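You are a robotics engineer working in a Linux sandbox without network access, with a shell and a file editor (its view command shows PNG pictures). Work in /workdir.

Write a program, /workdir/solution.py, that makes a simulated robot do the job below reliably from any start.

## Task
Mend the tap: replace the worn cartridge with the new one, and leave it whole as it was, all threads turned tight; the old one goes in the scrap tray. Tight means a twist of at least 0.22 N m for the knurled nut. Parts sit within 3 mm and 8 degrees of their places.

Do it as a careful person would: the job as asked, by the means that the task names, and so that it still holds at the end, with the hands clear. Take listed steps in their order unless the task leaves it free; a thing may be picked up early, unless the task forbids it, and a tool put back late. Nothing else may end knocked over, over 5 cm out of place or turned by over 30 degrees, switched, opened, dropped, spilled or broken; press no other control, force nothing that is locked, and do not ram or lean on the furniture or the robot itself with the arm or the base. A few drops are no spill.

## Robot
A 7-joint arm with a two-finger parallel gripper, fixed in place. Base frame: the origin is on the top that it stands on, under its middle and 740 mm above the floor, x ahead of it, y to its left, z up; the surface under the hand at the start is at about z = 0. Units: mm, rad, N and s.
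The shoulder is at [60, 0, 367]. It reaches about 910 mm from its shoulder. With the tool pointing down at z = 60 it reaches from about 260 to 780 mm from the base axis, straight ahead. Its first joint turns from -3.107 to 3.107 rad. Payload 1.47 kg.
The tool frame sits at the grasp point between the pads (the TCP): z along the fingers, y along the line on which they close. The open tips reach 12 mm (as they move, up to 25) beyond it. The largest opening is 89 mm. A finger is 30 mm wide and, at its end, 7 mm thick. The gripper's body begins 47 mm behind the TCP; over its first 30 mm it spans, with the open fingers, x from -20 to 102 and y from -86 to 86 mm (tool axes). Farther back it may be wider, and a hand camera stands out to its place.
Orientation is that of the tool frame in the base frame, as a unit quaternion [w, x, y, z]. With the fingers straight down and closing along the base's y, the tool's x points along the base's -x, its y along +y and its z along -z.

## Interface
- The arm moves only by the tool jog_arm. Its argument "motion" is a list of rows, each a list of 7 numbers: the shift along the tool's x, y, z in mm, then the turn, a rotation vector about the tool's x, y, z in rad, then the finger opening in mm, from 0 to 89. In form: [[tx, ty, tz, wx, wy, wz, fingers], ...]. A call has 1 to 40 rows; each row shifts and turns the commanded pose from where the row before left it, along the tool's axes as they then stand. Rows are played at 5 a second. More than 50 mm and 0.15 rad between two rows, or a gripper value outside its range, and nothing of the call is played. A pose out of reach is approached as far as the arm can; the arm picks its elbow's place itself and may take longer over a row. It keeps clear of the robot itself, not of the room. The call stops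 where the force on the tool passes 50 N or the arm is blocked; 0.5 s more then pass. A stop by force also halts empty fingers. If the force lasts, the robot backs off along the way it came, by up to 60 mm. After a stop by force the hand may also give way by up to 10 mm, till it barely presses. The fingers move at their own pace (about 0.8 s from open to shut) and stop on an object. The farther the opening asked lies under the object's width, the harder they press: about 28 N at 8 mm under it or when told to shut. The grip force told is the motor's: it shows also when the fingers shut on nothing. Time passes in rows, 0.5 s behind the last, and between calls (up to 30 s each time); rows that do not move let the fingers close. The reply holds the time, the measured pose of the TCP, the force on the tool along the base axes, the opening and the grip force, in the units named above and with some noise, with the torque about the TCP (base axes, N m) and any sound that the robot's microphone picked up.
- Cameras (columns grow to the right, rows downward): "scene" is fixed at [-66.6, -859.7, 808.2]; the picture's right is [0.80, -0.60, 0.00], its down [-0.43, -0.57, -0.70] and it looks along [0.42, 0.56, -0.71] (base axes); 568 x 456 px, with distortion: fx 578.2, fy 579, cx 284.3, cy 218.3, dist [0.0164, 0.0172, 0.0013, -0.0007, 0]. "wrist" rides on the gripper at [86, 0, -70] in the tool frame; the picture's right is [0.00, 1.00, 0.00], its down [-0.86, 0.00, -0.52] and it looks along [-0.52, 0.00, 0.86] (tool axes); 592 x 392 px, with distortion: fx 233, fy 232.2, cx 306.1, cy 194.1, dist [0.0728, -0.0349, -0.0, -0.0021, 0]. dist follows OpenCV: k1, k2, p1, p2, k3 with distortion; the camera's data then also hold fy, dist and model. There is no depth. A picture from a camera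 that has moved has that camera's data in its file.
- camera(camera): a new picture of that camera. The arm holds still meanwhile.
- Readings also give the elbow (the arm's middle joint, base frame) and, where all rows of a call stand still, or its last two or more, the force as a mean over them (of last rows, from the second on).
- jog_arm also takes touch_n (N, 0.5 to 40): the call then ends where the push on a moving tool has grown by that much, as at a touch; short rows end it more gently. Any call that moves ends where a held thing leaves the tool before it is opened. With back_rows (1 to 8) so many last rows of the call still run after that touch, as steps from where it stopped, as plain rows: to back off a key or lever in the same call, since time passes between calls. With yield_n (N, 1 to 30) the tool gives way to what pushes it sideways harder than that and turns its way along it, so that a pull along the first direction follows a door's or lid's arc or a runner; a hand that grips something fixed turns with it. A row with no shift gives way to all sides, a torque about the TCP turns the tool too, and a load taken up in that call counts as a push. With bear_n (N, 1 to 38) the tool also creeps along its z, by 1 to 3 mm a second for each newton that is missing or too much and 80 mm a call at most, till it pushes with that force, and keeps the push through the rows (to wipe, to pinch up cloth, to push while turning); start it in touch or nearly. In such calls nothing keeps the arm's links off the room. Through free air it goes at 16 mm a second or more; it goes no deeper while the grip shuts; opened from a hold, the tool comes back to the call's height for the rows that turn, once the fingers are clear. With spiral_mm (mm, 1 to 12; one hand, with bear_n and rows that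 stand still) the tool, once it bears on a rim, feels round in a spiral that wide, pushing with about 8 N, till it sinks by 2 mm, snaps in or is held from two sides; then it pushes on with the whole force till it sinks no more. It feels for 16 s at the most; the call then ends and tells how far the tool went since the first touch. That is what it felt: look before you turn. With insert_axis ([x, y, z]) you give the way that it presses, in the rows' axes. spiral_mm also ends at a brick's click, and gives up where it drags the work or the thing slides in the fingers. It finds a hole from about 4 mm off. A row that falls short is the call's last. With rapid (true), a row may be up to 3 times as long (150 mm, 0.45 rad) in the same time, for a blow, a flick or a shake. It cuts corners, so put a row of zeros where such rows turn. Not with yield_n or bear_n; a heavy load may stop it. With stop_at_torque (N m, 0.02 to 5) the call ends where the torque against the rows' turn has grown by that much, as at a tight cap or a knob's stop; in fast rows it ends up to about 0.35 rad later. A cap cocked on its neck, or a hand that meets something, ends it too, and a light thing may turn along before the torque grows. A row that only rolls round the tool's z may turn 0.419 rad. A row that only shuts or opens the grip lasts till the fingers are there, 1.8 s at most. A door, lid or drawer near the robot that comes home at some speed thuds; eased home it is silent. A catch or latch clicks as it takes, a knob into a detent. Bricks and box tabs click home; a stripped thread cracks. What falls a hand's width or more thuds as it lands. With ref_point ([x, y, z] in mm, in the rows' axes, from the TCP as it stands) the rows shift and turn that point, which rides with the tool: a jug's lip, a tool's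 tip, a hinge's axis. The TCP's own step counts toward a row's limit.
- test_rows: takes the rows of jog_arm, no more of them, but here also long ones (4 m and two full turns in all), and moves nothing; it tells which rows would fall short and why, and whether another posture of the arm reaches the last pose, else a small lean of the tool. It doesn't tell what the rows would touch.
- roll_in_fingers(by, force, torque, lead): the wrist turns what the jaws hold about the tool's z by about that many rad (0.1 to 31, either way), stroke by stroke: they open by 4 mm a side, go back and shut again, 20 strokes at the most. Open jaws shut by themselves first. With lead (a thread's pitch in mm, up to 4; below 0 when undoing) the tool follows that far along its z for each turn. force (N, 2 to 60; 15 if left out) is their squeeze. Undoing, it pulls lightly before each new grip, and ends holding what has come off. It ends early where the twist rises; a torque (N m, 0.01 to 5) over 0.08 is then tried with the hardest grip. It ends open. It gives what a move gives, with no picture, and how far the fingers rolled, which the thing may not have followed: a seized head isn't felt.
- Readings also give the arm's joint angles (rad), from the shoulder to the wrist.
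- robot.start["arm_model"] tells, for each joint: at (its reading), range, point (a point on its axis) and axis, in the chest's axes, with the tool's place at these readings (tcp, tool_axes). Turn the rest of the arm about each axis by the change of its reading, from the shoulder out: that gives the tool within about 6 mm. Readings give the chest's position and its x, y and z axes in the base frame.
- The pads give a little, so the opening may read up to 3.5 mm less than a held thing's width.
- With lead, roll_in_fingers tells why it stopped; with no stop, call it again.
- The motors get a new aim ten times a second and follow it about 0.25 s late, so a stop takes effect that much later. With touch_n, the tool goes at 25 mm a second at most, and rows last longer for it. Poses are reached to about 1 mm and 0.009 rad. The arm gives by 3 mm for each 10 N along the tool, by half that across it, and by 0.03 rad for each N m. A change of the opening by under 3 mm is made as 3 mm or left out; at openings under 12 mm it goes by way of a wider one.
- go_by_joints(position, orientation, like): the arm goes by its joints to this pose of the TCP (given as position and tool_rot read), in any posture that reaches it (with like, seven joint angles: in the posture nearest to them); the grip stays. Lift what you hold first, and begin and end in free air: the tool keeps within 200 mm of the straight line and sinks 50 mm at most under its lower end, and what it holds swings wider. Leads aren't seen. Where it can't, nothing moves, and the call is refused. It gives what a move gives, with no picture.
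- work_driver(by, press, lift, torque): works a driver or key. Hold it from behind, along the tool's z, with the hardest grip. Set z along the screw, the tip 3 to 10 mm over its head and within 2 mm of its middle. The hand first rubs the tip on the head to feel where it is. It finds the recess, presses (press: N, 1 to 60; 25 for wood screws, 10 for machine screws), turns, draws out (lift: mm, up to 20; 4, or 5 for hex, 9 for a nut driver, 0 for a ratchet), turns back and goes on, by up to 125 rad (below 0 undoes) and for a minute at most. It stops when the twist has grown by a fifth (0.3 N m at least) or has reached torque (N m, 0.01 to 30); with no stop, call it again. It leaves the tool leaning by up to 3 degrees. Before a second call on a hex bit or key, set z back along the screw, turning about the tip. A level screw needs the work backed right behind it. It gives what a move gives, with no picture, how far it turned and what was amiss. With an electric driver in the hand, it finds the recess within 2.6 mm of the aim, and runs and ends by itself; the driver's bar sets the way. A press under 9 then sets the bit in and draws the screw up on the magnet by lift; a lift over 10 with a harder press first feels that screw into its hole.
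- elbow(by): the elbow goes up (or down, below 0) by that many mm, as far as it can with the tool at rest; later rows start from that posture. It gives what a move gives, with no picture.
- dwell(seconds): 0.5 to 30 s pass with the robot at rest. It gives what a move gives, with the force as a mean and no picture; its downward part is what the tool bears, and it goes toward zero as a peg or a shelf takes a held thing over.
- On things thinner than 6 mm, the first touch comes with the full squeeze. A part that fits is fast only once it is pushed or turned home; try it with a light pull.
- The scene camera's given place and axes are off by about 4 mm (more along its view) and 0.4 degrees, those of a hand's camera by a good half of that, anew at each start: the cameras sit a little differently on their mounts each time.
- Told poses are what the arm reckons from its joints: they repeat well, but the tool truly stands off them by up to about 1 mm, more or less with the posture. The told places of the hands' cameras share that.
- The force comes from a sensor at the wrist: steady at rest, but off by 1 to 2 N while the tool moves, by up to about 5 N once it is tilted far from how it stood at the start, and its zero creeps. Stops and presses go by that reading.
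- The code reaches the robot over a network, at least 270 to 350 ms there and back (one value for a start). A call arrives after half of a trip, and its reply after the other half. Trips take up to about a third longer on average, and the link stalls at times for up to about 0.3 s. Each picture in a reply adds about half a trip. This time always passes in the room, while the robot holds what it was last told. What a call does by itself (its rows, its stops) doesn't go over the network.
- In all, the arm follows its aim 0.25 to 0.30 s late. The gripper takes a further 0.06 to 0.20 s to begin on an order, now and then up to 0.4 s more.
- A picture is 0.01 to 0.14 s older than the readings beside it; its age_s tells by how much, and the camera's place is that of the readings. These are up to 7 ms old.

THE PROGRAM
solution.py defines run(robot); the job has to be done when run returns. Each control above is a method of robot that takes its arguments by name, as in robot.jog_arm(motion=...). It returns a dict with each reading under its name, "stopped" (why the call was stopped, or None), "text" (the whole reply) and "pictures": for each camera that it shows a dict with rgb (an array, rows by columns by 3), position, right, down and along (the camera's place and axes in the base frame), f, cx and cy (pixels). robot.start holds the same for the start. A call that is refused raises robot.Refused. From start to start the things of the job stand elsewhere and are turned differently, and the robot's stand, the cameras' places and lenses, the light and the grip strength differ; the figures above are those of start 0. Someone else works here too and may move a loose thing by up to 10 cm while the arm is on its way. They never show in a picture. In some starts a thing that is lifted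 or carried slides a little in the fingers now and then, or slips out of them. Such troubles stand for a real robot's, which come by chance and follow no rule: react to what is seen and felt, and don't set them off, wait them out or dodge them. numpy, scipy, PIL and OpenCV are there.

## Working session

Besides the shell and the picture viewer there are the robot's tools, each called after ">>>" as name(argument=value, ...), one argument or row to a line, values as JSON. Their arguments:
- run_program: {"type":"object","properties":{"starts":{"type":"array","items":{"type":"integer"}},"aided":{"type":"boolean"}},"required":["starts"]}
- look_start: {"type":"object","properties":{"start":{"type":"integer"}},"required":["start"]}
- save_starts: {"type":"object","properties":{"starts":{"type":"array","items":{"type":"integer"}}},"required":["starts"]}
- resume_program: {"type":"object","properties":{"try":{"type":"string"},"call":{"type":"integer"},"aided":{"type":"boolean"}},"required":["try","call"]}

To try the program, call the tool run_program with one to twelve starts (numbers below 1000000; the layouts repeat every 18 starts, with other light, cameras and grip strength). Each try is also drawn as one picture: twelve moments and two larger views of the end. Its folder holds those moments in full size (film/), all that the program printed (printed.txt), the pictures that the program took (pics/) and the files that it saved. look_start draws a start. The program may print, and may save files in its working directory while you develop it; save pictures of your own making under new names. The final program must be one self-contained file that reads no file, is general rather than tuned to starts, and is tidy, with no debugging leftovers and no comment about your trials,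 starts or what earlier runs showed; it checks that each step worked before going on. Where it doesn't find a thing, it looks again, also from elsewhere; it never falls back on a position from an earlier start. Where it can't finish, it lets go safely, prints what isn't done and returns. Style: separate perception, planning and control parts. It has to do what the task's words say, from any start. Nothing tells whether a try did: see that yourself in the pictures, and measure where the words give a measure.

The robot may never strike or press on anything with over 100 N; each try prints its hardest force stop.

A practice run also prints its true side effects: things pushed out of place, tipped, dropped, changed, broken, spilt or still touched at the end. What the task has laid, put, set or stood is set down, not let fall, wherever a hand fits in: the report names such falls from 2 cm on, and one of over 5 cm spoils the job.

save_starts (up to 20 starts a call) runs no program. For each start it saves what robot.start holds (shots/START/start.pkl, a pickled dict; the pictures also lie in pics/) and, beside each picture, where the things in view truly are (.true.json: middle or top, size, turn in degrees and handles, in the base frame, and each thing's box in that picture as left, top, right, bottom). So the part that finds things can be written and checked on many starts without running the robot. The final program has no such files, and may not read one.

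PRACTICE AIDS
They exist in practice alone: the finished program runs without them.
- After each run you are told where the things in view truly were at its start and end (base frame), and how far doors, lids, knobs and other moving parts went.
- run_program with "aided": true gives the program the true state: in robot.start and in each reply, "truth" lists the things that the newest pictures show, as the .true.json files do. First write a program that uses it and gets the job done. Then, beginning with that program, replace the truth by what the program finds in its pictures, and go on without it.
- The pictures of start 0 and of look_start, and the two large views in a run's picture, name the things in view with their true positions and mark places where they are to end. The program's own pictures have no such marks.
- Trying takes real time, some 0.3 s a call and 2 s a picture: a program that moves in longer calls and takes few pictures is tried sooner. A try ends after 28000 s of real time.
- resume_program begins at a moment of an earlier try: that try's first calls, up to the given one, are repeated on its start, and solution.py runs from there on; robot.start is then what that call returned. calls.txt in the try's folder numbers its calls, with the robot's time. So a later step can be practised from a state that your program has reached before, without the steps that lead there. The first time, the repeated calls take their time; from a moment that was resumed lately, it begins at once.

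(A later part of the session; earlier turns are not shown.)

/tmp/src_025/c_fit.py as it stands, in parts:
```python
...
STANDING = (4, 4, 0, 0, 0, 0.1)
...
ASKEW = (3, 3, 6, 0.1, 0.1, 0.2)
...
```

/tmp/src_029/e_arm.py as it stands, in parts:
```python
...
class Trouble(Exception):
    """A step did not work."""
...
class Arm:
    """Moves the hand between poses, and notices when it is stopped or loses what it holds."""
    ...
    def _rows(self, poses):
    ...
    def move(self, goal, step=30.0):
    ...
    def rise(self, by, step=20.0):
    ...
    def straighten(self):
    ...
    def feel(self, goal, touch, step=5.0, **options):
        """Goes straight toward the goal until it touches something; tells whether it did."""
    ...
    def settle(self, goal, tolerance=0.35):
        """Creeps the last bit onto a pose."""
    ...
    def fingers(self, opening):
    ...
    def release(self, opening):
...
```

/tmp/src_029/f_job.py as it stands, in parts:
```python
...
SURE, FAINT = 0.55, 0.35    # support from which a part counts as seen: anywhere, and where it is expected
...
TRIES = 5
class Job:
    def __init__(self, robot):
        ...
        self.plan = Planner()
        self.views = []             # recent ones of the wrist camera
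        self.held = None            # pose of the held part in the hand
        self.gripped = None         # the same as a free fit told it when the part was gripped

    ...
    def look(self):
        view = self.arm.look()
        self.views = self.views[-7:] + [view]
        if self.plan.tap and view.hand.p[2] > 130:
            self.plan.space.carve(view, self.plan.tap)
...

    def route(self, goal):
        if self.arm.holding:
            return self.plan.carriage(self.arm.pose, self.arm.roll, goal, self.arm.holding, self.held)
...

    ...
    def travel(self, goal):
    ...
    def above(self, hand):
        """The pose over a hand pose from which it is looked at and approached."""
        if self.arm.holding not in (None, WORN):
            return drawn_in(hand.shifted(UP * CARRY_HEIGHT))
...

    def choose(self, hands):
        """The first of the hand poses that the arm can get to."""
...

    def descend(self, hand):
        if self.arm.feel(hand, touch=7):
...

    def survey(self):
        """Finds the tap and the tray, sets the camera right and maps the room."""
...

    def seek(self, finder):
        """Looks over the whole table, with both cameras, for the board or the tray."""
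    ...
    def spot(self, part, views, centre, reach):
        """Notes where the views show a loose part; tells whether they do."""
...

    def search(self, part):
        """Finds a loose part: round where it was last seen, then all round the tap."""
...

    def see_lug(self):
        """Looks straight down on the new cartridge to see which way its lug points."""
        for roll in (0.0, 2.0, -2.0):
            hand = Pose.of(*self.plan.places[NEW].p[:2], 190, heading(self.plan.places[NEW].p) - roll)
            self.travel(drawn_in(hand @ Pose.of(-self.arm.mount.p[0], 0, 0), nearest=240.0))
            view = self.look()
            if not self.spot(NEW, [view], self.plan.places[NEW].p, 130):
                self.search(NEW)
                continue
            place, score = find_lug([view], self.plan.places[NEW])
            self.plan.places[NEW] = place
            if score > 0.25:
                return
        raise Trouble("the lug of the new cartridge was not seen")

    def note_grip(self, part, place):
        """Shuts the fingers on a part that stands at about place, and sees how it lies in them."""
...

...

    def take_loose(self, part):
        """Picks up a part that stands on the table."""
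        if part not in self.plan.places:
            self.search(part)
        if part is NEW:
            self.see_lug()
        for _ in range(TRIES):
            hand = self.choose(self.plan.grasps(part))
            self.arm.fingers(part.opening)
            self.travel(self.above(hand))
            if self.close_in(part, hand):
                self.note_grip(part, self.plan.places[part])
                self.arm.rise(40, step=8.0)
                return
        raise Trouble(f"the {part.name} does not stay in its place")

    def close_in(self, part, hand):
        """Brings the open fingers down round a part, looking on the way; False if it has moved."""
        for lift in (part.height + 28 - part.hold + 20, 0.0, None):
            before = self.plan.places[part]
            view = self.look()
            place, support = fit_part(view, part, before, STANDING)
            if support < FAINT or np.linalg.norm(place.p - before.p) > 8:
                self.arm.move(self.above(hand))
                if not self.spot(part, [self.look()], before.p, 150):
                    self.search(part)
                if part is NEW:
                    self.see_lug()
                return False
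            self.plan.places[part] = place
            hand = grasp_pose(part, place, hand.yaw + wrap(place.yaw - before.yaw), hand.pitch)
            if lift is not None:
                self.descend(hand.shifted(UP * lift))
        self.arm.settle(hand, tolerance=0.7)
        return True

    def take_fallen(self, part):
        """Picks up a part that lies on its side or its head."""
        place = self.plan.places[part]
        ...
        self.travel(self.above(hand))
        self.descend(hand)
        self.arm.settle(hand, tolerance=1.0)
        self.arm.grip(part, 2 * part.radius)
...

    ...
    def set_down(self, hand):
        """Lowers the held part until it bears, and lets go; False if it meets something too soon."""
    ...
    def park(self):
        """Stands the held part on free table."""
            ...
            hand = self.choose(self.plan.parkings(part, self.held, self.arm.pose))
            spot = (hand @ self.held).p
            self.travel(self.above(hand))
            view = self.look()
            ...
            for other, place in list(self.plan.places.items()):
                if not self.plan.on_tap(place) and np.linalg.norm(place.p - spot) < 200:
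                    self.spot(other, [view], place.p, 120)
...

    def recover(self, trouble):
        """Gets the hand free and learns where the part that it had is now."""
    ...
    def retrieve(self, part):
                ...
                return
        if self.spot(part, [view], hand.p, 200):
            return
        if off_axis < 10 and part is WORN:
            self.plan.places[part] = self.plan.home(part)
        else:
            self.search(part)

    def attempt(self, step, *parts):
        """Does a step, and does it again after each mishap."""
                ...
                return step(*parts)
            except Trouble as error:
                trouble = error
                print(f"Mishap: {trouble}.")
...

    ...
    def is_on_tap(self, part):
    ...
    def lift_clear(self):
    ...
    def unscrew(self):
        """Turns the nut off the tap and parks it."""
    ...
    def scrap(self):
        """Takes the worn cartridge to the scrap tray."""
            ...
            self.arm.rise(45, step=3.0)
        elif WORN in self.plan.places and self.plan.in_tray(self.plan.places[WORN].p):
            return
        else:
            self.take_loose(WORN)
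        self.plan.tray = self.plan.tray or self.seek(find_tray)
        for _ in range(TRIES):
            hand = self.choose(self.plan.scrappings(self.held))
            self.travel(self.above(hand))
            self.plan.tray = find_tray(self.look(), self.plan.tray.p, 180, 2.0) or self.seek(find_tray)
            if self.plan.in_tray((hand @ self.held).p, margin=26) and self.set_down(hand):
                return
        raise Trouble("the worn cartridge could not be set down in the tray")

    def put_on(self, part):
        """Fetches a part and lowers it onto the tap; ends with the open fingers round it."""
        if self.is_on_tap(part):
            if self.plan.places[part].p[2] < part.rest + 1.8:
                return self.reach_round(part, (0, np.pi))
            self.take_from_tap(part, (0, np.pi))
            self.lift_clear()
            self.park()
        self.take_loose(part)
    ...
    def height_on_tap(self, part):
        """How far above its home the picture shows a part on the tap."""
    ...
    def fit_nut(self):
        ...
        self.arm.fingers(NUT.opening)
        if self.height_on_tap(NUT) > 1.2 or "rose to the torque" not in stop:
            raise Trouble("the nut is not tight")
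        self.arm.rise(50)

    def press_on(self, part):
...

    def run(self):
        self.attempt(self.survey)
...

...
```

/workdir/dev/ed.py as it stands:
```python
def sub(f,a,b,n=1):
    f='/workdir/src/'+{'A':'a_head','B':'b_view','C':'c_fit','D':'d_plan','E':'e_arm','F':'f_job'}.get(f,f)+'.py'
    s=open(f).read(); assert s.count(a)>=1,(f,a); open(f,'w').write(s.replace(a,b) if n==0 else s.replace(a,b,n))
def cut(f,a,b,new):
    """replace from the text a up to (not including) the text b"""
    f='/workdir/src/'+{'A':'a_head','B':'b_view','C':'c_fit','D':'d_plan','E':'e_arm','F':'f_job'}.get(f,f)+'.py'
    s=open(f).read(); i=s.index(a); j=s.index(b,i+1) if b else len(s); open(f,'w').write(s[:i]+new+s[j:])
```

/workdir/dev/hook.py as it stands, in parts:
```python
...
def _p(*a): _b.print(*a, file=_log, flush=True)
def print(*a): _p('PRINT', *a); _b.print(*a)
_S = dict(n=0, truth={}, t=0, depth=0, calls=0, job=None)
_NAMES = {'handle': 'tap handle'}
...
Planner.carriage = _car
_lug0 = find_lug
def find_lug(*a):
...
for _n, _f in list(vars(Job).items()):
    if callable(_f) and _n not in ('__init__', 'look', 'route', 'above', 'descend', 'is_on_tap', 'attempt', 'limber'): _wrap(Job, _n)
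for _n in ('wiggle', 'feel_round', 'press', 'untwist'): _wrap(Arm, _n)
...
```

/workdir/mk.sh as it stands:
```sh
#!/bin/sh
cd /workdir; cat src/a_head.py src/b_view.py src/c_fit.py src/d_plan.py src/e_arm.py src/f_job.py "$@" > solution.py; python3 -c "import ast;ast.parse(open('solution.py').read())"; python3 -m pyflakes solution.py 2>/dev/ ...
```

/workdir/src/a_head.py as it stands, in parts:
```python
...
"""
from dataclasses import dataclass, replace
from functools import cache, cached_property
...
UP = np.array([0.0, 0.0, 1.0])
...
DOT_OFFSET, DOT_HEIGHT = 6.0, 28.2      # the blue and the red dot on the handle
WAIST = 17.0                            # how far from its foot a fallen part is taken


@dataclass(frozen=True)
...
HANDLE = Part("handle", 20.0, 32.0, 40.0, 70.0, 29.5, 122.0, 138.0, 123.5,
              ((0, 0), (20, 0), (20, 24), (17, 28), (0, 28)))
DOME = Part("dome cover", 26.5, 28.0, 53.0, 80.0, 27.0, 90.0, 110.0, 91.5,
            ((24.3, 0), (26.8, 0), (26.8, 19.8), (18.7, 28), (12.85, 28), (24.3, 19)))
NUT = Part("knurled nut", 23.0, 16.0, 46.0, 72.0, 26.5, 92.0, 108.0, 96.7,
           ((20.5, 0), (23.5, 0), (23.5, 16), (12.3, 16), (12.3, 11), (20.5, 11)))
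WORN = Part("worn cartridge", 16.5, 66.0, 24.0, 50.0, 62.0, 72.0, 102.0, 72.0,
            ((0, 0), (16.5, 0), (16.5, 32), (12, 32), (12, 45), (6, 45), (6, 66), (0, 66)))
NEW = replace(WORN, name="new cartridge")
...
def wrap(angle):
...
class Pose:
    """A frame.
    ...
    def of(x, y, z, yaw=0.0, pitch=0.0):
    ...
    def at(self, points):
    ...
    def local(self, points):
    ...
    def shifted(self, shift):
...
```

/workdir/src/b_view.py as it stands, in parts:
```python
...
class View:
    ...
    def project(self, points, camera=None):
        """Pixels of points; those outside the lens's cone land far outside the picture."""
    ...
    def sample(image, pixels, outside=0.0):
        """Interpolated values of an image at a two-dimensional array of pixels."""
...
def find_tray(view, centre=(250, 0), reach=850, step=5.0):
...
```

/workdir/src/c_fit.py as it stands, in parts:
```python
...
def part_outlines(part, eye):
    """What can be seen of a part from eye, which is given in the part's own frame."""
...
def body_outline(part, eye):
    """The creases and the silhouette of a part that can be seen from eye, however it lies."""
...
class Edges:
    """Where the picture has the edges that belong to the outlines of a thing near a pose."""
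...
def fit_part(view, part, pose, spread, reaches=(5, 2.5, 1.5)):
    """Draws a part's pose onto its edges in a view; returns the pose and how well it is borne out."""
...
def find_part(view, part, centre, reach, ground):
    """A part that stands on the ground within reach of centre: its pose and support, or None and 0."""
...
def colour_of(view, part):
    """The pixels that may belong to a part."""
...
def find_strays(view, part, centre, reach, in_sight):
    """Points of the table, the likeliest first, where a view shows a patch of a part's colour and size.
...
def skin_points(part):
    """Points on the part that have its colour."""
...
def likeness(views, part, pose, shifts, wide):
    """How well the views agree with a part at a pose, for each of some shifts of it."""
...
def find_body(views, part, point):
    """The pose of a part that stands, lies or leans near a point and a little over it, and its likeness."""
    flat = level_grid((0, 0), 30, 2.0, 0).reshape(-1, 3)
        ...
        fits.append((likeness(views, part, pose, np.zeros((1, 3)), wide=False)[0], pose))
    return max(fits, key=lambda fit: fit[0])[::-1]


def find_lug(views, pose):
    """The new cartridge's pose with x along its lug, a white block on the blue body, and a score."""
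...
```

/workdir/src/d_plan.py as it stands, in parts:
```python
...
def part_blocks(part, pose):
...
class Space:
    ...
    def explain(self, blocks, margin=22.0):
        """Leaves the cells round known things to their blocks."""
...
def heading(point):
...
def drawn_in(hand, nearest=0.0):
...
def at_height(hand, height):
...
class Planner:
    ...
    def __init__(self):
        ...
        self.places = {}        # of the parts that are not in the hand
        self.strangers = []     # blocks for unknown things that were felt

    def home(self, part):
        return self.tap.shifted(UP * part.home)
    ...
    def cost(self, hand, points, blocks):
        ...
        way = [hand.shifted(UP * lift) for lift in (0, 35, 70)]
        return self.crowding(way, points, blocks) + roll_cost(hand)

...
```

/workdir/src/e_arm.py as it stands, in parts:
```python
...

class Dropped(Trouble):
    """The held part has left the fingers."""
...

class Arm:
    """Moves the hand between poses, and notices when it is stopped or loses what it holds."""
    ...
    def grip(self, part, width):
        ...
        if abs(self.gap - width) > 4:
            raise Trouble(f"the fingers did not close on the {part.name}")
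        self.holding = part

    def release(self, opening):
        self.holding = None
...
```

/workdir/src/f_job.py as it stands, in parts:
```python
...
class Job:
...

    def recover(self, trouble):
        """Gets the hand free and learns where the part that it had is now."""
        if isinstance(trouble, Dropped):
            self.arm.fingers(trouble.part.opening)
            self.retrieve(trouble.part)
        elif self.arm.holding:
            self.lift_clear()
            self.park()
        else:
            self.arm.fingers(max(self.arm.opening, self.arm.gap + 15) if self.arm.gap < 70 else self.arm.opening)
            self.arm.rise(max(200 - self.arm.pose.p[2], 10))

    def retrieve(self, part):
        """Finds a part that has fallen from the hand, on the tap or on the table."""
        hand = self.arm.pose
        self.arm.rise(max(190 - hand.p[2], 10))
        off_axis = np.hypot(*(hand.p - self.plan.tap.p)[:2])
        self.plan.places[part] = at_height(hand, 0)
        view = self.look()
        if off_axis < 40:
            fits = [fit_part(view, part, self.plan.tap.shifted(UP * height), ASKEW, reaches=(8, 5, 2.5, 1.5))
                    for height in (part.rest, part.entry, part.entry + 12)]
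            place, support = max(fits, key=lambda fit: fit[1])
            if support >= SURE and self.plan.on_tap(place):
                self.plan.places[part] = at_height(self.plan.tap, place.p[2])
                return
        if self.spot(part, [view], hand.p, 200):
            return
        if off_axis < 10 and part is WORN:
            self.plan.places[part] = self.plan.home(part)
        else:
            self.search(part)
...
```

```bash
cd /workdir; cat > /tmp/e.py <<'E'
exec(open('/workdir/dev/ed.py').read())
sub('A','''WAIST = 17.0                            # how far from its foot a fallen part is taken
''','''WAIST = 17.0                            # how far from its foot a fallen part is taken
LEANING = 0.25                          # a part that is tilted by more has fallen over
''')
sub('C','''and a little over it, and its likeness."""''','''and a little over it, and its support."""''')
sub('C','''    return max(fits, key=lambda fit: fit[0])[::-1]
''','''    pose = max(fits, key=lambda fit: fit[0])[1]
    support = [Edges(view, pose, [body_outline(part, pose.local(view.camera.p))], 2).support(pose) for view in views]
    colour = [view.sample(colour_of(view, part), view.project(pose.at(skin_points(part)))[None]) for view in views]
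    return pose, np.mean(support) * min(np.mean(colour) / 0.6, 1)


def find_lever(views, pose):
    """The standing handle's pose with x along its lever."""
    def clearness(trial):
        return sum(Edges(view, trial, part_outlines(HANDLE, trial.local(view.camera.p)), 2).weights.sum() for view in views)
    return max((Pose.of(*pose.p, yaw) for yaw in np.radians(np.arange(0, 360, 3))), key=clearness)
''')
sub('F','''        self.views = []             # recent ones of the wrist camera
''','')
sub('F','''        self.views = self.views[-7:] + [view]
''','')
sub('F','''        if self.arm.holding not in (None, WORN):''','''        if self.arm.holding:''')
cut('F','    def search(self','    def see_lug(','''    def inspect(self, part, point):
        """Looks at a point from three sides; returns the likeliest pose of a part there and its support."""
        views = []
        for hand in self.plan.viewpoints(point, self.arm.roll):
            self.travel(hand)
            views.append(self.look())
        place, support = find_body(views, part, point)
        if self.plan.on_tap(place):
            place = at_height(self.plan.tap, place.p[2])
        elif place.tilt < LEANING:
            place = Pose.of(*place.p[:2], self.plan.ground(place.p))
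        if part is HANDLE and place.tilt < LEANING:
            place = find_lever(views, place)
        return place, support

    def sightings(self, part, stations):
        """Looks down from some stations, and yields the points where a part seems to be."""
        for centre, height, roll in stations:
            self.travel(self.plan.lookout(centre, height, roll))
            view = self.look()
            place, support = find_part(view, part, centre, height, 0.0)
            if support >= SURE:
                yield place.p
            yield from find_strays(view, part, centre, 1.3 * height, self.plan.in_sight)[:2]
            if FAINT <= support < SURE:
                yield place.p

    def leads(self, part, last):
        """Yields points where a part may be: round its last place, on the board, anywhere, on the tap."""
        tap = self.plan.tap
        if last is not None:
            yield from self.sightings(part, [(last, 200, roll) for roll in (0.0, 2.2, -2.2)])
            yield last * [1, 1, 0]
        yield from self.sightings(part, [(tap.p, 290, roll) for roll in (0.0, 2.2)])
        yield from (tap.at([0, y, 0]) for y in (-55, 55, -110, 110))
        around = tap.at([[150, 180, 0], [150, -180, 0], [-100, -200, 0], [-100, 200, 0], [330, 0, 0]])
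        yield from self.sightings(part, [(centre, 290, roll) for roll in (0.0, 2.2) for centre in around])
        yield tap.at(UP * (part.rest - 2))

    def search(self, part):
        """Finds a part, however it lies."""
        last = self.plan.places.pop(part, None)
        taken = [place.p for place in self.plan.places.values() if not self.plan.on_tap(place)]
        best = (None, FAINT + 0.1)
        self.arm.fingers(89)
        for point in self.leads(part, last and last.p):
            if all(np.linalg.norm(point - other) > 25 for other in taken):
                taken.append(point)
                best = max(best, self.inspect(part, point), key=lambda find: find[1])
                if best[1] >= SURE:
                    break
        if best[0] is None:
            raise Trouble(f"the {part.name} was not found")
        self.plan.places[part] = best[0]
        self.plan.space.explain(part_blocks(part, best[0]))

    def see_tray(self):
        """Finds the tray anew, rising till the camera shows it."""
        for _ in range(3):
            tray = find_tray(self.look(), self.plan.tray.p, 180, 2.0)
            if tray:
                return tray
            self.arm.rise(45)
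        return self.seek(find_tray)

''')
cut('F','    def see_lug(','    def note_grip(','''    def see_lug(self):
        """Looks straight down on the new cartridge to see which way its lug points; False if it is not there."""
        for roll in (0.0, 2.0, -2.0):
            hand = Pose.of(*self.plan.places[NEW].p[:2], 190, heading(self.plan.places[NEW].p) - roll)
            self.travel(drawn_in(hand @ Pose.of(-self.arm.mount.p[0], 0, 0), nearest=240.0))
            view = self.look()
            if self.spot(NEW, [view], self.plan.places[NEW].p, 130):
                self.plan.places[NEW], score = find_lug([view], self.plan.places[NEW])
                if score > 0.25:
                    return True
        return False

''')
cut('F','    def take_loose(','    def take_fallen(','''    def take_loose(self, part):
        """Picks up a loose part. One that has fallen over is stood up first, unless it is scrap."""
        if part not in self.plan.places:
            self.search(part)
        for _ in range(2 * TRIES):
            if self.is_on_tap(part):
                raise Trouble(f"the {part.name} has fallen onto the tap")
            if self.plan.places[part].tilt > LEANING:
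                self.take_fallen(part)
                if part is WORN:
                    return
                self.park()
            elif (part is not NEW or self.see_lug()) and self.take_standing(part):
                return
            self.search(part)
        raise Trouble(f"the {part.name} does not stay standing in its place")

    def take_standing(self, part):
        """Picks up a part that stands on the table, looking on the way down; False if it has moved."""
        hand = self.choose(self.plan.grasps(part))
        self.arm.fingers(part.opening)
        self.travel(self.above(hand))
        for lift in (part.height + 48 - part.hold, 0.0, None):
            before = self.plan.places[part]
            place, support = fit_part(self.look(), part, before, STANDING)
            if support < FAINT or np.linalg.norm(place.p - before.p) > 8:
                self.arm.move(self.above(hand))
                return False
            self.plan.places[part] = place
            hand = grasp_pose(part, place, hand.yaw + wrap(place.yaw - before.yaw), hand.pitch)
            if lift is not None:
                self.descend(hand.shifted(UP * lift))
        self.arm.settle(hand, tolerance=0.7)
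        self.note_grip(part, place)
        self.arm.rise(40, step=8.0)
        return True

''')
sub('F','''            spot = (hand @ self.held).p
''','''            spot = (hand @ self.held).at(UP * WAIST)
''')
sub('F','''                if not self.plan.on_tap(place) and np.linalg.norm(place.p - spot) < 200:''','''                if not self.plan.on_tap(place) and place.tilt < LEANING and np.linalg.norm(place.p - spot) < 200:''')
sub('F','''        if self.spot(part, [view], hand.p, 200):
            return
        if off_axis < 10 and part is WORN:
            self.plan.places[part] = self.plan.home(part)
        else:
            self.search(part)
''','''        self.search(part)
''')
cut('F','        elif WORN in self.plan.places and self.plan.in_tray(','    def put_on(','''        else:
            self.take_loose(WORN)
        self.plan.tray = self.plan.tray or self.seek(find_tray)
        for _ in range(TRIES):
            hand = self.choose(self.plan.scrappings(self.held))
            self.travel(self.above(hand))
            self.plan.tray = self.see_tray()
            if self.plan.tray_holds(hand @ self.held, 6) and self.set_down(hand):
                break
        else:
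            raise Trouble("the worn cartridge could not be set down in the tray")
        place = self.plan.places[WORN]
        if place.tilt > LEANING or fit_part(self.look(), WORN, place, STANDING)[1] < FAINT:
            self.search(WORN)
        if not self.plan.tray_holds(self.plan.places[WORN], -3):
            raise Trouble("the worn cartridge is not in the tray")

''')
sub('F','''        if self.height_on_tap(NUT) > 1.2 or "rose to the torque" not in stop:
            raise Trouble("the nut is not tight")
''','''        if self.height_on_tap(NUT) > 1.2 or "rose to the torque" not in stop:
            self.unscrew()
            raise Trouble("the nut did not turn down tight")
''')
cut('F','    def run(self)',None,'''    def let_go(self):
        """Sets down whatever is still held, and lifts the hand clear."""
        with suppress(Trouble, self.robot.Refused):
            if self.arm.holding:
                self.lift_clear()
                self.park()
        with suppress(Trouble, self.robot.Refused):
            if self.arm.holding:
                self.arm.feel(at_height(self.arm.pose, 20), touch=4)
        with suppress(Trouble, self.robot.Refused):
            self.arm.release(min(self.arm.gap + 26, 89))
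            self.arm.rise(max(240 - self.arm.pose.p[2], 10))

    def run(self):
        steps = {"finding the tap": (self.survey,),
                 "pulling off the handle": (self.pull_off, HANDLE),
                 "pulling off the dome cover": (self.pull_off, DOME),
                 "undoing the nut": (self.unscrew,),
                 "scrapping the worn cartridge": (self.scrap,),
                 "fitting the new cartridge": (self.fit_cartridge,),
                 "tightening the nut": (self.fit_nut,),
                 "pressing on the dome cover": (self.press_on, DOME),
                 "pressing on the handle": (self.press_on, HANDLE)}
        undone = list(steps)
        for name, (step, *parts) in steps.items():
            try:
                self.attempt(step, *parts)
                undone.remove(name)
            except (Trouble, self.robot.Refused) as error:
                print(f"Gave up {name}: {error}.")
                self.let_go()
                if step != self.scrap or self.is_on_tap(WORN):
                    break
        self.let_go()
        print(f"Not done: {'; '.join(undone)}." if undone else "The tap is mended.")


def run(robot):
    Job(robot).run()
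''')
sub('A','from dataclasses','from contextlib import suppress\nfrom dataclasses')
sub('F','''            except Trouble as error:
                trouble = error''','''            except (Trouble, self.robot.Refused) as error:
                trouble = error''')
E
python3 /tmp/e.py; grep -n "Refused" -r runs/*/printed.txt | head -3; grep -rn "robot.Refused\|Refused" dev/*.py | head -5; sed -n '/def retrieve/,/def attempt/p' src/f_job.py; sed -n 1,40p runs/024_start8/log.txt >/dev/null; grep -n -A12 "slipped" runs/024_start8/log.txt | tail -30;  grep -n -A8 "Mishap: the worn" runs/025_start15/log.txt | tail -30
```

```text
    def retrieve(self, part):
        """Finds a part that has fallen from the hand, on the tap or on the table."""
        hand = self.arm.pose
        self.arm.rise(max(190 - hand.p[2], 10))
        off_axis = np.hypot(*(hand.p - self.plan.tap.p)[:2])
        self.plan.places[part] = at_height(hand, 0)
        view = self.look()
        if off_axis < 40:
            fits = [fit_part(view, part, self.plan.tap.shifted(UP * height), ASKEW, reaches=(8, 5, 2.5, 1.5))
                    for height in (part.rest, part.entry, part.entry + 12)]
            place, support = max(fits, key=lambda fit: fit[1])
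            if support >= SURE and self.plan.on_tap(place):
                self.plan.places[part] = at_height(self.plan.tap, place.p[2])
                return
        self.search(part)

    def attempt(self, step, *parts):
121:      RAISED Dropped the worn cartridge slipped out of the fingers
122:PRINT Mishap: the worn cartridge slipped out of the fingers.
123-    recover t=296 
124-      retrieve t=298 worn cartridge
125-        | #18 fit worn cartridge sup 0.26 moved [ 6.8  3.  10. ] tilt 4.9 err [6.6 1.6 5. ] 11deg tilt 4
126-        | #18 fit worn cartridge sup 0.14 moved [10.4  5.7 15.9] tilt 11.8 err [10.2  4.2 40.9] 10deg tilt 4
127-        | #18 fit worn cartridge sup 0.20 moved [5.9 6.8 6.4] tilt 8.3 err [ 5.7  5.3 43.4] 11deg tilt 4
128-        spot t=299 worn cartridge   200
129-          | #18 find worn cartridge (200, 0.0) sup 0.24 [510.4 246.1  -0. ] err [-39.8 -30.4 -77. ] 101deg tilt 4
130-          | #18 find worn cartridge (200, 4.0) sup 0.22 [556.1 317.3   4. ] err [  5.8  40.8 -73. ] 101deg tilt 4
131-          | #18 find worn cartridge (200, 21.4) sup 0.29 [544.  303.6  21.4] err [ -6.3  27.1 -55.6] 101deg tilt 4
132-          -> False
133-    scrap t=299
134-      is_on_tap t=299 worn cartridge
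201:PRINT Mishap: the worn cartridge slipped out of the fingers.
202-  recover t=343 
203-    retrieve t=344 worn cartridge
204-      | #32 fit worn cartridge sup 0.32 moved [3.8 3.3 1.8] tilt 0.7 err [ 5.  -3.3  1.9] -2deg tilt 0
205-      | #32 fit worn cartridge sup 0.49 moved [3.5 4.8 3. ] tilt 4.5 err [ 6.1 -2.3 33. ] -2deg tilt 0
206-      | #32 fit worn cartridge sup 0.12 moved [ 4.8 -0.   8.6] tilt 5.7 err [ 2.5 -5.7 50.6] -2deg tilt 0
207-      spot t=346 worn cartridge   200
208-        | #32 find worn cartridge (200, 0.0) sup 0.27 [299.5 461.5  -0. ] err [-45.6   2.  -72.2] 178deg tilt 0
209-        | #32 find worn cartridge (200, 4.0) sup 0.33 [458.3 487.9   4. ] err [  57.1 -121.8  -67.6] 178deg tilt 0
```

```bash
cd /workdir; cat > /tmp/e.py <<'E'
exec(open('/workdir/dev/ed.py').read())
cut('E','class Dropped(','class Arm:','''class Missed(Trouble):
    """The fingers did not get a part."""

    def __init__(self, part, how="was not where the fingers reached for it"):
        super().__init__(f"the {part.name} {how}")
        self.part = part


class Dropped(Missed):
    """The held part has left the fingers."""

    def __init__(self, part):
        super().__init__(part, "slipped out of the fingers")


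''')
sub('E','''            raise Trouble(f"the fingers did not close on the {part.name}")''','''            raise Missed(part)''')
cut('F','    def recover(','    def attempt(','''    def recover(self, trouble):
        """Gets the hand free and learns where the part that it had or wanted is now."""
        if self.arm.holding:
            self.lift_clear()
            return self.park()
        hand = self.arm.pose
        self.arm.fingers(min(max(self.arm.opening, self.arm.gap + 20 * (self.arm.opening < self.arm.gap + 1.5)), 89))
        self.arm.rise(max(190 - hand.p[2], 10))
        self.arm.straighten()
        if isinstance(trouble, Dropped):
            self.plan.places[trouble.part] = self.fallen_onto_tap(trouble.part, hand) or at_height(hand, 0)
            if self.is_on_tap(trouble.part):
                return
        if isinstance(trouble, Missed):
            self.search(trouble.part)

    def fallen_onto_tap(self, part, hand):
        """The place of a part that has dropped from the hand onto the tap, or None."""
        off_axis = np.hypot(*(hand.p - self.plan.tap.p)[:2])
        if part is WORN:
            return self.plan.home(part) if off_axis < 10 else None
        if off_axis > 40:
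            return None
        self.arm.fingers(part.opening)
        view = self.look()
        fits = [fit_part(view, part, self.plan.tap.shifted(UP * height), ASKEW, reaches=(8, 5, 2.5, 1.5))
                for height in (part.rest, part.entry, part.entry + 12)]
        place, support = max(fits, key=lambda fit: fit[1])
        return at_height(self.plan.tap, place.p[2]) if support >= SURE and self.plan.on_tap(place) else None

''')
sub('F','''        self.arm.fingers(min(max(self.arm.opening, self.arm.gap + 20 * (self.arm.opening < self.arm.gap + 1.5)), 89))
''','''        self.arm.loosen()
''')
sub('E','''    def release(self, opening):''','''    def loosen(self):
        """Opens the fingers as wide as they were before their last grip, if they have not opened since."""
        if self.opening < self.gap - 2 or self.opening < self.loose:
            self.fingers(self.loose)

    def release(self, opening):''')
E
python3 /tmp/e.py; grep -n "self.opening\|arm.opening" src/*.py
```

```text
src/e_arm.py:36:        self.opening = 89.0
src/e_arm.py:51:        if self.holding and (SLIPPED in self.stopped or self.gap < self.opening + 2.5):
src/e_arm.py:70:            rows.append([*map(float, step.p * FLIP), *map(float, turn * FLIP), self.opening])
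src/e_arm.py:81:        return [[0, 0, 0, 0, 0, 0, self.opening]] * count
src/e_arm.py:137:        self.opening = float(opening)
src/e_arm.py:150:        if self.opening < self.gap - 2 or self.opening < self.loose:
src/e_arm.py:165:        self._play([[0, 0, 0, 0, 0, -turn / count, self.opening]] * count, bear_n=5, yield_n=1.5, stop_at_torque=0.3)
src/f_job.py:399:        self.arm.opening = 0.0
```

```bash
cd /workdir; cat > /tmp/e.py <<'E'
exec(open('/workdir/dev/ed.py').read())
cut('E','    def loosen(','    def release(','')
sub('F','''        self.arm.loosen()
''','''        self.arm.fingers(max(self.arm.gap, trouble.part.opening) if isinstance(trouble, Missed) else self.arm.gap + 16)
''')
sub('F','''        self.arm.fingers(part.opening)
        view = self.look()
        fits = [''','''        view = self.look()
        fits = [''')
sub('E','''        self.opening = float(opening)
''','''        self.opening = float(min(opening, 89))
''')
sub('F','min(self.arm.gap + 26, 89)','self.arm.gap + 26',0)
cut('F','    def descend(','    def survey(','''    def descend(self, hand, part=None):
        """Lowers the hand with care; part is the loose one that it goes for."""
        if self.arm.feel(hand, touch=7):
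            self.plan.hindered.append(hand)
            raise Missed(part, "was not reached") if part else Trouble("something is in the hand's way")

''')
sub('F','self.descend(hand.shifted(UP * lift))','self.descend(hand.shifted(UP * lift), part)')
sub('F','''        self.descend(hand)
        self.arm.settle(hand, tolerance=1.0)''','''        self.descend(hand, part)
        self.arm.settle(hand, tolerance=1.0)''')
sub('D','''        self.strangers = []     # blocks for unknown things that were felt
''','''        self.strangers = []     # blocks for unknown things that were felt
        self.hindered = []      # hand poses that something was in the way of
''')
sub('D','''        return self.crowding(way, points, blocks) + roll_cost(hand)''','''        tried = sum(np.hypot(*(hand.p - other.p)[:2]) < 8 and abs(np.sin(hand.yaw - other.yaw)) < 0.4
                    for other in self.hindered)
        return self.crowding(way, points, blocks) + roll_cost(hand) + 100 * tried''')
E
python3 /tmp/e.py
cat > /tmp/e.py <<'E'
s=open('/workdir/dev/hook.py').read()
s=s.replace("_lug0 = find_lug","""_body0 = find_body
def find_body(views, part, point):
    r = _body0(views, part, point); t = _S['truth'].get(_NAMES.get(part.name, part.name))
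    _p('  ' * _S['depth'] + '| #%d body' % (_S['n'] - 2), part.name, point, 'sup %.2f tilt %.0f' % (r[1], np.degrees(r[0].tilt)), 'TRUE', t and (t['tilt'], r[0].at(UP * part.height / 2) - t['centre'])); return r
_str0 = find_strays
def find_strays(*a):
    r = _str0(*a); t = _S['truth'].get(_NAMES.get(a[1].name, a[1].name)); _p('  ' * _S['depth'] + '| #%d strays' % _S['n'], r[:4, :2].round().tolist(), 'TRUE', t and t['centre']); return r
_lug0 = find_lug""")
s=s.replace("'attempt', 'limber')","'attempt', 'limber', 'leads', 'sightings')")
open('/workdir/dev/hook.py','w').write(s)
E
python3 /tmp/e.py
cat > dev/x3.py <<'E'

# forced drops: the fingers open in the middle of chosen carries
_F = dict(k=0)
_follow0 = Arm.follow
def _follow(self, poses):
    if self.holding and len(poses) > 4 and _sys._getframe(1).f_code.co_name == 'travel':
        key = (self.holding.name.split()[0], _F.setdefault(self.holding.name, 0)); _F[self.holding.name] += 1
        if key in DROPS:
            rng = np.random.default_rng(int(abs(self.pose.p[0] * 1000)) % 100000)
            lift, tilt = DROPS[key]
            n = int(rng.integers(2, len(poses) - 1)); part = self.holding
            _follow0(self, poses[:n]); self.rise(lift + 1)
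            if tilt: self.move(Pose.of(*self.pose.p, self.pose.yaw, tilt))
            _p('FORCED DROP', part.name, self.pose.p)
            self.holding = None
            rows = self._rows(poses[n:n + 3] and [q.shifted(UP * lift) for q in poses[n:n + 3]])
            self.fingers(part.opening)
            raise Dropped(part)
    return _follow0(self, poses)
Arm.follow = _follow
DROPS = {('worn', 0): (10, 0.45), ('new', 0): (10, 0.45)}
E
./mk.sh dev/hook.py dev/x3.py
```

```text
(no output)
```

>>> run_program(
  starts=[103,106],
  aided=true,
)

```text
start 103: the program ran to its end; ended at 864 s after 300 calls; force stops 1, the hardest at 50 N; side effects: none; picture: runs/030_start103/film.png
truly, at the start (base frame, mm): new cartridge middle [350.0, 50.0, 33.0], turned 148.0 degrees; dome cover middle [407.0, -53.0, 104.0], turned -135.0 degrees; tap handle middle [387.0, -34.0, 138.0], turned -135.0 degrees; scrap top [557.0, 192.0, 4.0], turned -121.0 degrees; scrap tray middle [557.0, 192.0, 13.0], turned -121.0 degrees
truly, at the end (base frame, mm): dome cover middle [407.0, -53.0, 104.0], turned 179.0 degrees; tap handle middle [387.0, -34.0, 138.0], turned -135.0 degrees; worn cartridge middle [538.0, 163.0, 37.0], turned 150.0 degrees; scrap top [557.0, 192.0, 4.0], turned -121.0 degrees; tap leaflet middle [672.0, -69.0, 133.0], turned -120.0 degrees; scrap tray middle [557.0, 192.0, 13.0], turned -121.0 degrees
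truly, parts that move: tool box lid turns from 0 (shut) to 105 (open) degrees: -0 at the start, -0 to -0 on the way, -0 at the end
Mishap: the worn cartridge slipped out of the fingers.
Mishap: the new cartridge slipped out of the fingers.
The tap is mended.
t 863.4 looks 79 cpu 70

start 106: the program ran to its end; ended at 932 s after 319 calls; force stops 0; side effects: none; picture: runs/030_start106/film.png
truly, at the start (base frame, mm): new cartridge middle [210.0, -112.0, 33.0], turned -170.0 degrees; dome cover middle [442.0, -18.0, 104.0], turned -135.0 degrees; tap handle middle [423.0, 2.0, 138.0], turned -135.0 degrees; scrap top [657.0, 234.0, 4.0], turned -133.0 degrees; tool box lid middle [318.0, -530.0, 167.0], turned to -0.0 degrees (shut 0.0, open 105.0)
truly, at the end (base frame, mm): dome cover middle [442.0, -18.0, 104.0], turned 120.0 degrees; tap handle middle [423.0, 2.0, 138.0], turned -135.0 degrees; worn cartridge middle [428.0, 109.0, 16.0], turned -78.0 degrees; scrap top [657.0, 234.0, 4.0], turned -133.0 degrees; tap leaflet middle [728.0, -12.0, 133.0], turned -124.0 degrees; scrap tray middle [657.0, 234.0, 13.0], turned -133.0 degrees
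truly, parts that move: tool box lid turns from 0 (shut) to 105 (open) degrees: -0 at the start, -0 to -0 on the way, -0 at the end
Mishap: the worn cartridge slipped out of the fingers.
Mishap: the worn cartridge was not reached.
Mishap: the worn cartridge was not reached.
Mishap: the worn cartridge was not reached.
Mishap: the worn cartridge was not reached.
Gave up scrapping the worn cartridge: the worn cartridge was not reached.
Mishap: the new cartridge slipped out of the fingers.
Not done: scrapping the worn cartridge.
t 932.1 looks 81 cpu 69
```

```bash
cd /workdir; sed -n '/scrap t=/,/fit_nut/p' runs/030_start103/log.txt | cut -c1-190 | grep -v "is_on_tap\|-> False\|-> True"
```

```text
  scrap t=283
    take_from_tap t=283 worn cartridge 
      reach_round t=283 worn cartridge 
        travel t=285 [405.9 -53.5 189. ] y-30 p-0 r0.4
      note_grip t=299 worn cartridge [405.8 -53.4  72. ] y135 p-0 r-2.5
        | #17 fit worn cartridge sup 0.18 moved [ 0.6  0.1 -0. ] tilt 0.0 err [-0.5 -0.5 -0. ] -0deg tilt 0
        | #17 fit worn cartridge sup 0.29 moved [ 2.2 -1.4  0.9] tilt 2.4 err [ 1.6 -1.   0.9] -0deg tilt 0
        held [ -0.2   0.2 -61.5] y165 p-0 r0.3 gap 23.6
    choose t=307 
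      -> [521.7 142.5  65.6] y26 p-0 r-0.2
    travel t=307 [521.7 142.5 107.6] y26 p-0 r-0.2
      | way 27,0,120 54,0,120 68,0,108 81,0,96 78,-7,75 76,-14,54 71,-28,54 67,-43,54 63,-58,46 60,-73,46 58,-89,46 56,-105,46 54,-121,46 53,-137,46 53,-153,46 53,-170,46 54,-186,46 55,-203,
FORCED DROP worn cartridge [441.1  60.5 119.2]
      RAISED Dropped the worn cartridge slipped out of the fingers
    RAISED Dropped the worn cartridge slipped out of the fingers
PRINT Mishap: the worn cartridge slipped out of the fingers.
  recover t=321 
    fallen_onto_tap t=326 worn cartridge [441.   60.5 119.1] y-2 p26 r0.2
    search t=326 worn cartridge
      travel t=328 [441.   60.5 200. ] y9 p-0 r0.0
      | #18 find worn cartridge (200, 0.0) sup 0.65 [421.9  53.4  -0. ] err [-1.1 -1.2  0. ] -120deg tilt 0
      inspect t=330 worn cartridge 
        travel t=330 [412.5  65.1 110. ] y129 p-0 r-2.1
        travel t=336 [436.7  55.6 110. ] y8 p-0 r0.0
        travel t=342 [416.3  39.5 110. ] y-112 p-0 r2.1
        | #19 body worn cartridge [421.9  53.4  -0. ] sup 0.62 tilt 1 TRUE (0, array([ 0.1, -2.5,  0.4]))
  scrap t=348
    take_loose t=348 worn cartridge
      take_standing t=348 worn cartridge
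        choose t=348 
          -> [422.6  53.3  62. ] y-60 p-0 r1.2
        travel t=354 [422.6  53.3 150. ] y-60 p-0 r1.2
        | #22 fit worn cartridge sup 0.49 moved [-0.5  0.9 -0. ] tilt 0.0 err [ 0.1 -0.9 -0. ] -120deg tilt 0
        | #23 fit worn cartridge sup 0.56 moved [-0.2  0.2 -0. ] tilt 0.0 err [-0.1 -1.   0. ] -120deg tilt 0
        | #24 fit worn cartridge sup 0.43 moved [ 0.7 -0.3 -0. ] tilt 0.0 err [ 0.5 -0.5 -0. ] -120deg tilt 0
        note_grip t=366 worn cartridge [422.6  54.   -0. ] y0 p0 r0.1
          | #25 fit worn cartridge sup 0.37 moved [-0.2  0.3  0. ] tilt 0.0 err [ 0.2 -0.4 -0. ] -120deg tilt 0
          | #25 fit worn cartridge sup 0.35 moved [ 0.7 -1.   0.8] tilt 0.6 err [ 1.4 -0.2  0.8] -120deg tilt 0
          held [ -0.4  -0.1 -62.2] y60 p-0 r2.1 gap 24.0
    choose t=373 
      -> [522.  142.9  66.2] y26 p0 r-0.2
    travel t=373 [522.  142.9 108.2] y26 p0 r-0.2
      | way 62,-97,42 61,-107,42 59,-117,42 58,-127,42 57,-137,42 56,-147,42 56,-157,42 56,-167,42 55,-178,42 56,-188,42 56,-199,42 56,-209,42 57,-220,42 57,-220,46 57,-220,46
    see_tray t=380
      -> [554. 190.   0.] y60 p-0 r-0.7
    choose t=380 
      -> [537.3 160.9  66.2] y-120 p0 r2.4
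    travel t=380 [537.3 160.9 108.2] y-120 p0 r2.4
      | way 57,-220,42 57,-222,42 58,-223,42 58,-224,42 58,-225,42 58,-226,42 58,-227,42 58,-228,42 58,-229,42 58,-231,42 58,-232,42 58,-233,42 59,-234,42 59,-235,42 59,-236,42 59,-237,42 59
    see_tray t=391
      -> [556. 190.   0.] y56 p-0 r-0.6
    set_down t=391 [537.3 160.9  66.2] y-120 p0 r2.4
      | stop: stopped in row 15: TOUCH [536.5 160.5  66.1] [ 0.5 -0.2  0.5] 24.0
      | stop: stopped in row 3: TOUCH [537.  160.6  66.1] [0.6 0.  0.7] 24.0
      check_hold t=399
        | #28 slide worn cartridge sup 0.27 moved [3.9 0.  3.4] tilt 1.0 err [6.  0.6 4.1] -120deg tilt 0
    | #29 fit worn cartridge sup 0.24 moved [-0.2 -0.8 -0. ] tilt 0.0 err [ 1.6  0.6 -0. ] -120deg tilt 0
    search t=404 worn cartridge
      travel t=406 [537.2 160.8 200. ] y19 p-0 r0.0
      | #30 find worn cartridge (200, 0.0) sup 0.33 [524.2  26.2  -0. ] err [ -55.4 -124.4   -4.3] -60deg tilt 0
      | #30 strays [[533.0, 161.0]] TRUE [538.0, 163.0, 37.0]
      inspect t=412 worn cartridge 
        travel t=412 [530.2 146.1 110. ] y-102 p-0 r2.1
        travel t=419 [547.4 165.6 110. ] y19 p-0 r0.0
        travel t=425 [521.8 170.6 110. ] y139 p-0 r-2.1
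        | #31 body worn cartridge [533.2 160.8   0. ] sup 0.66 tilt 1 TRUE (0, array([-1.2, -2.6, -0.2]))
  fit_cartridge t=431
    put_on t=431 new cartridge
      take_loose t=431 new cartridge
        see_lug t=431
          travel t=431 [296.7  39.4 190. ] y9 p-0 r0.0
          spot t=440 new cartridge   130
            | #34 find new cartridge (130, 0.0) sup 0.84 [348.2  48.2  -0. ] err [-1.1 -0.4 -0. ] -58deg tilt 0
          | #34 lug 0.78 err [-1.1 -0.4 -0. ] -2deg tilt 0
        take_standing t=440 new cartridge
          choose t=440 
            -> [348.2  48.2  62. ] y-4 p-0 r0.2
          travel t=443 [348.2  48.2 150. ] y-4 p-0 r0.2
          | #35 fit new cartridge sup 0.82 moved [-0.1 -0.4  0. ] tilt 0.0 err [-1. -1. -0.] -2deg tilt 0
          | #36 fit new cartridge sup 0.84 moved [0.3 0.3 0. ] tilt 0.0 err [-0.8 -0.7  0. ] -2deg tilt 0
          | #37 fit new cartridge sup 0.75 moved [ 0.1 -0.  -0. ] tilt 0.0 err [-0.6 -0.7 -0. ] -2deg tilt 0
          note_grip t=453 new cartridge [348.5  48.1  -0. ] y56 p0 r-0.8
            | #38 fit new cartridge sup 0.57 moved [-0.1 -0.1  0. ] tilt 0.0 err [-0.8 -0.3 -0. ] -2deg tilt 0
            | #38 fit new cartridge sup 0.63 moved [ 0.2 -0.1  0.8] tilt 0.8 err [-0.6 -0.4  0.8] -2deg tilt 0
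            held [  0.2   0.3 -62.4] y60 p-0 r2.1 gap 23.6
      travel t=460 [405.7 -53.6 182.4] y75 p0 r-1.5
        | way 111,-29,41 109,-28,42 106,-25,42 103,-22,42 100,-20,42 97,-17,42 95,-14,42 92,-11,42 89,-8,42 86,-5,42 84,-2,42 82,-1,69 81,0,96 67,0,108 54,0,120 27,0,120 0,0,120 0,0,120
FORCED DROP new cartridge [349.   39.6 115.5]
        RAISED Dropped the new cartridge slipped out of the fingers
      RAISED Dropped the new cartridge slipped out of the fingers
    RAISED Dropped the new cartridge slipped out of the fingers
PRINT Mishap: the new cartridge slipped out of the fingers.
  recover t=468 
    fallen_onto_tap t=473 new cartridge [349.   39.4 115.4] y10 p26 r-0.0
    search t=473 new cartridge
      travel t=475 [349.   39.4 200. ] y8 p-0 r0.0
      | #39 find new cartridge (200, 0.0) sup 0.87 [331.1  32.9  -0.1] err [-1.4 -0.5 -0. ] -69deg tilt 0
      inspect t=476 new cartridge 
        travel t=476 [322.1  44.8 110. ] y127 p-0 r-2.1
        travel t=483 [346.   34.7 110. ] y7 p-0 r0.0
        travel t=489 [325.2  19.1 110. ] y-113 p-0 r2.1
        | #40 body new cartridge [331.1  32.9  -0.1] sup 0.64 tilt 0 TRUE (0, array([-1.1, -1.8,  0.1]))
  fit_cartridge t=495
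    put_on t=495 new cartridge
      take_loose t=495 new cartridge
        see_lug t=495
          travel t=495 [298.2  29.  190. ] y7 p-0 r0.0
          spot t=504 new cartridge   130
            | #43 find new cartridge (130, 0.0) sup 0.79 [331.3  33.   -0. ] err [-1.2 -0.4 -0. ] -69deg tilt 0
          | #43 lug 0.55 err [-1.2 -0.4 -0. ] 1deg tilt 0
        take_standing t=504 new cartridge
          choose t=504 
            -> [331.3  33.   62. ] y-5 p-0 r0.2
          travel t=507 [331.3  33.  150. ] y-5 p-0 r0.2
          | #44 fit new cartridge sup 0.93 moved [0.1 0.2 0. ] tilt 0.0 err [-1.  -0.5 -0. ] 1deg tilt 0
          | #45 fit new cartridge sup 0.90 moved [ 0.  -0.3 -0. ] tilt 0.0 err [-0.9 -0.8 -0. ] 1deg tilt 0
          | #46 fit new cartridge sup 0.88 moved [ 0.   0.1 -0. ] tilt 0.0 err [-0.9 -0.6 -0. ] 1deg tilt 0
          note_grip t=517 new cartridge [331.5  33.   -0. ] y70 p-0 r-1.1
            | #47 fit new cartridge sup 0.62 moved [-0.  0.  0.] tilt 0.0 err [-1.  -0.9 -0. ] 1deg tilt 0
            | #47 fit new cartridge sup 0.68 moved [-0.1  0.1 -0.3] tilt 0.0 err [-1.1 -0.8 -0.3] 1deg tilt 0
            held [  0.2   0.1 -62.1] y75 p-0 r1.8 gap 23.6
      travel t=524 [405.9 -53.4 182.1] y60 p0 r-1.2
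        | way 110,-7,42 107,-7,42 103,-6,42 100,-5,42 97,-4,42 94,-4,42 91,-3,42 87,-2,42 84,-1,42 82,0,69 81,0,96 67,0,108 54,0,120 27,0,120 0,0,120 0,0,120
      check_hold t=529
        | #48 slide new cartridge sup 0.56 moved [-0.3 -0.1 -0.4] tilt 0.2 err [-1.6 -0.5 -1.2] 1deg tilt 0
      check_hold t=532
        | #49 slide new cartridge sup 0.69 moved [ 0.4 -0.1  0.5] tilt 0.2 err [-1.1 -0.   0.2] 1deg tilt 0
      sink t=536 new cartridge
        check_hold t=546
          | #50 slide new cartridge sup 0.41 moved [-0.8  0.1 -1. ] tilt 0.6 err [-1.9  0.7 -1.5] 1deg tilt 1
        -> [406.1 -53.6  71.8] y135 p-0 r-2.5
  fit_nut t=551
```

```bash
cd /workdir; sed -n '/scrap t=/,/fit_cartr/p' runs/030_start106/log.txt | cut -c1-190 | grep -v "is_on_tap\|-> False\|-> True\|travel t"; ls runs/030_start106 | sed -n 17,36p | tr '\n' ' '
```

```text
  scrap t=286
    take_from_tap t=286 worn cartridge 
      reach_round t=286 worn cartridge 
      note_grip t=294 worn cartridge [442.1 -17.5  72. ] y135 p-0 r-2.4
        | #17 fit worn cartridge sup 0.27 moved [ 0.5 -0.   0. ] tilt 0.0 err [0.4 0.5 0. ] 0deg tilt 0
        | #17 fit worn cartridge sup 0.35 moved [ 1.5 -0.3  0.1] tilt 2.0 err [1.4 0.5 0.1] 0deg tilt 0
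        held [ -0.3   0.2 -62.1] y150 p-0 r0.5 gap 23.6
    choose t=302 
      -> [624.  229.   66.2] y166 p-0 r-2.5
      | way 0,0,120 27,0,120 54,0,120 68,0,108 82,0,96 80,-5,71 78,-10,46 74,-21,46 70,-32,46 67,-42,46 64,-53,46 60,-65,46 58,-76,46 55,-87,46 53,-98,46 50,-110,46 48,-121,46 47,-133,46 45,
FORCED DROP worn cartridge [493.5 102.7 120.1]
      RAISED Dropped the worn cartridge slipped out of the fingers
    RAISED Dropped the worn cartridge slipped out of the fingers
PRINT Mishap: the worn cartridge slipped out of the fingers.
  recover t=318 
    fallen_onto_tap t=323 worn cartridge [493.4 102.7 120. ] y62 p26 r-0.8
    search t=323 worn cartridge
      | #18 find worn cartridge (200, 0.0) sup 0.38 [433.5 111.8  -0. ] err [ 4.5  1.5 17. ] 168deg tilt 90
      | #18 strays [[441.0, 115.0]] TRUE [428.0, 109.0, 16.0]
      inspect t=327 worn cartridge 
        | #19 body worn cartridge [441.4 114.7   0. ] sup 0.66 tilt 91 TRUE (90, array([-0.3,  1.2, -0.7]))
  scrap t=345
    take_loose t=345 worn cartridge
      take_fallen t=345 worn cartridge
        choose t=345 
          -> [450.1 115.3  32.1] y13 p23 r0.1
        | stop: stopped in row 24: TOUCH [451.1 115.8  44.4] [-0.5 -0.2  1.7] 54.7
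        RAISED Missed the worn cartridge was not reached
      RAISED Missed the worn cartridge was not reached
    RAISED Missed the worn cartridge was not reached
PRINT Mishap: the worn cartridge was not reached.
  recover t=362 
    search t=368 worn cartridge
      | #22 find worn cartridge (200, 0.0) sup 0.47 [435.9 111.9   0. ] err [ 7.   0.6 17. ] 168deg tilt 90
      | #22 strays [[440.0, 113.0]] TRUE [428.0, 109.0, 16.0]
      inspect t=371 worn cartridge 
        | #23 body worn cartridge [439.8 113.5   0. ] sup 0.66 tilt 90 TRUE (90, array([-0.4,  1.1, -0.5]))
  scrap t=389
    take_loose t=389 worn cartridge
      take_fallen t=389 worn cartridge
        choose t=389 
          -> [439.8 112.8  33.3] y12 p-11 r0.1
        | stop: stopped in row 22: TOUCH [440.1 113.4  50.4] [ 0.  -0.2  1.5] 54.4
        RAISED Missed the worn cartridge was not reached
      RAISED Missed the worn cartridge was not reached
    RAISED Missed the worn cartridge was not reached
PRINT Mishap: the worn cartridge was not reached.
  recover t=405 
    search t=410 worn cartridge
      | #26 find worn cartridge (200, 0.0) sup 0.45 [435.5 112.    0. ] err [ 6.6  0.9 17. ] 168deg tilt 90
      | #26 strays [[440.0, 113.0]] TRUE [428.0, 109.0, 16.0]
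      inspect t=413 worn cartridge 
        | #27 body worn cartridge [439.9 113.2   0. ] sup 0.64 tilt 90 TRUE (90, array([-0.3,  1.2, -0.3]))
  scrap t=431
    take_loose t=431 worn cartridge
      take_fallen t=431 worn cartridge
        choose t=431 
          -> [450.2 115.2  32.3] y13 p23 r0.1
        | stop: stopped in row 25: TOUCH [452.  114.9  41.4] [ 0.  -0.7  1.2] 54.4
        RAISED Missed the worn cartridge was not reached
      RAISED Missed the worn cartridge was not reached
    RAISED Missed the worn cartridge was not reached
PRINT Mishap: the worn cartridge was not reached.
  recover t=448 
    search t=453 worn cartridge
      | #30 find worn cartridge (200, 0.0) sup 0.47 [435.4 111.9   0. ] err [ 6.6  0.8 17. ] 168deg tilt 90
      | #30 strays [[440.0, 113.0]] TRUE [428.0, 109.0, 16.0]
      inspect t=456 worn cartridge 
        | #31 body worn cartridge [439.9 113.4   0. ] sup 0.62 tilt 89 TRUE (90, array([-0.5,  1.3, -0.2]))
  scrap t=474
    take_loose t=474 worn cartridge
      take_fallen t=474 worn cartridge
        choose t=474 
          -> [439.7 112.9  33.2] y12 p-11 r0.1
        | stop: stopped in row 22: TOUCH [439.6 113.4  49.8] [0.3 0.1 0.3] 54.4
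        RAISED Missed the worn cartridge was not reached
      RAISED Missed the worn cartridge was not reached
    RAISED Missed the worn cartridge was not reached
PRINT Mishap: the worn cartridge was not reached.
PRINT Gave up scrapping the worn cartridge: the worn cartridge was not reached.
  let_go t=490
  fit_cartridge t=495
017_note_grip.pkl 018_sightings.pkl 019_inspect.pkl 020_inspect.pkl 021_inspect.pkl 022_sightings.pkl 023_inspect.pkl 024_inspect.pkl 025_inspect.pkl 026_sightings.pkl 027_inspect.pkl 028_inspect.pkl 029_inspect.pkl 030_sightings.pkl 031_inspect.pkl 032_inspect.pkl 033_inspect.pkl 034_see_lug.pkl 035_see_lug.pkl 036_take_standing.pkl 
```

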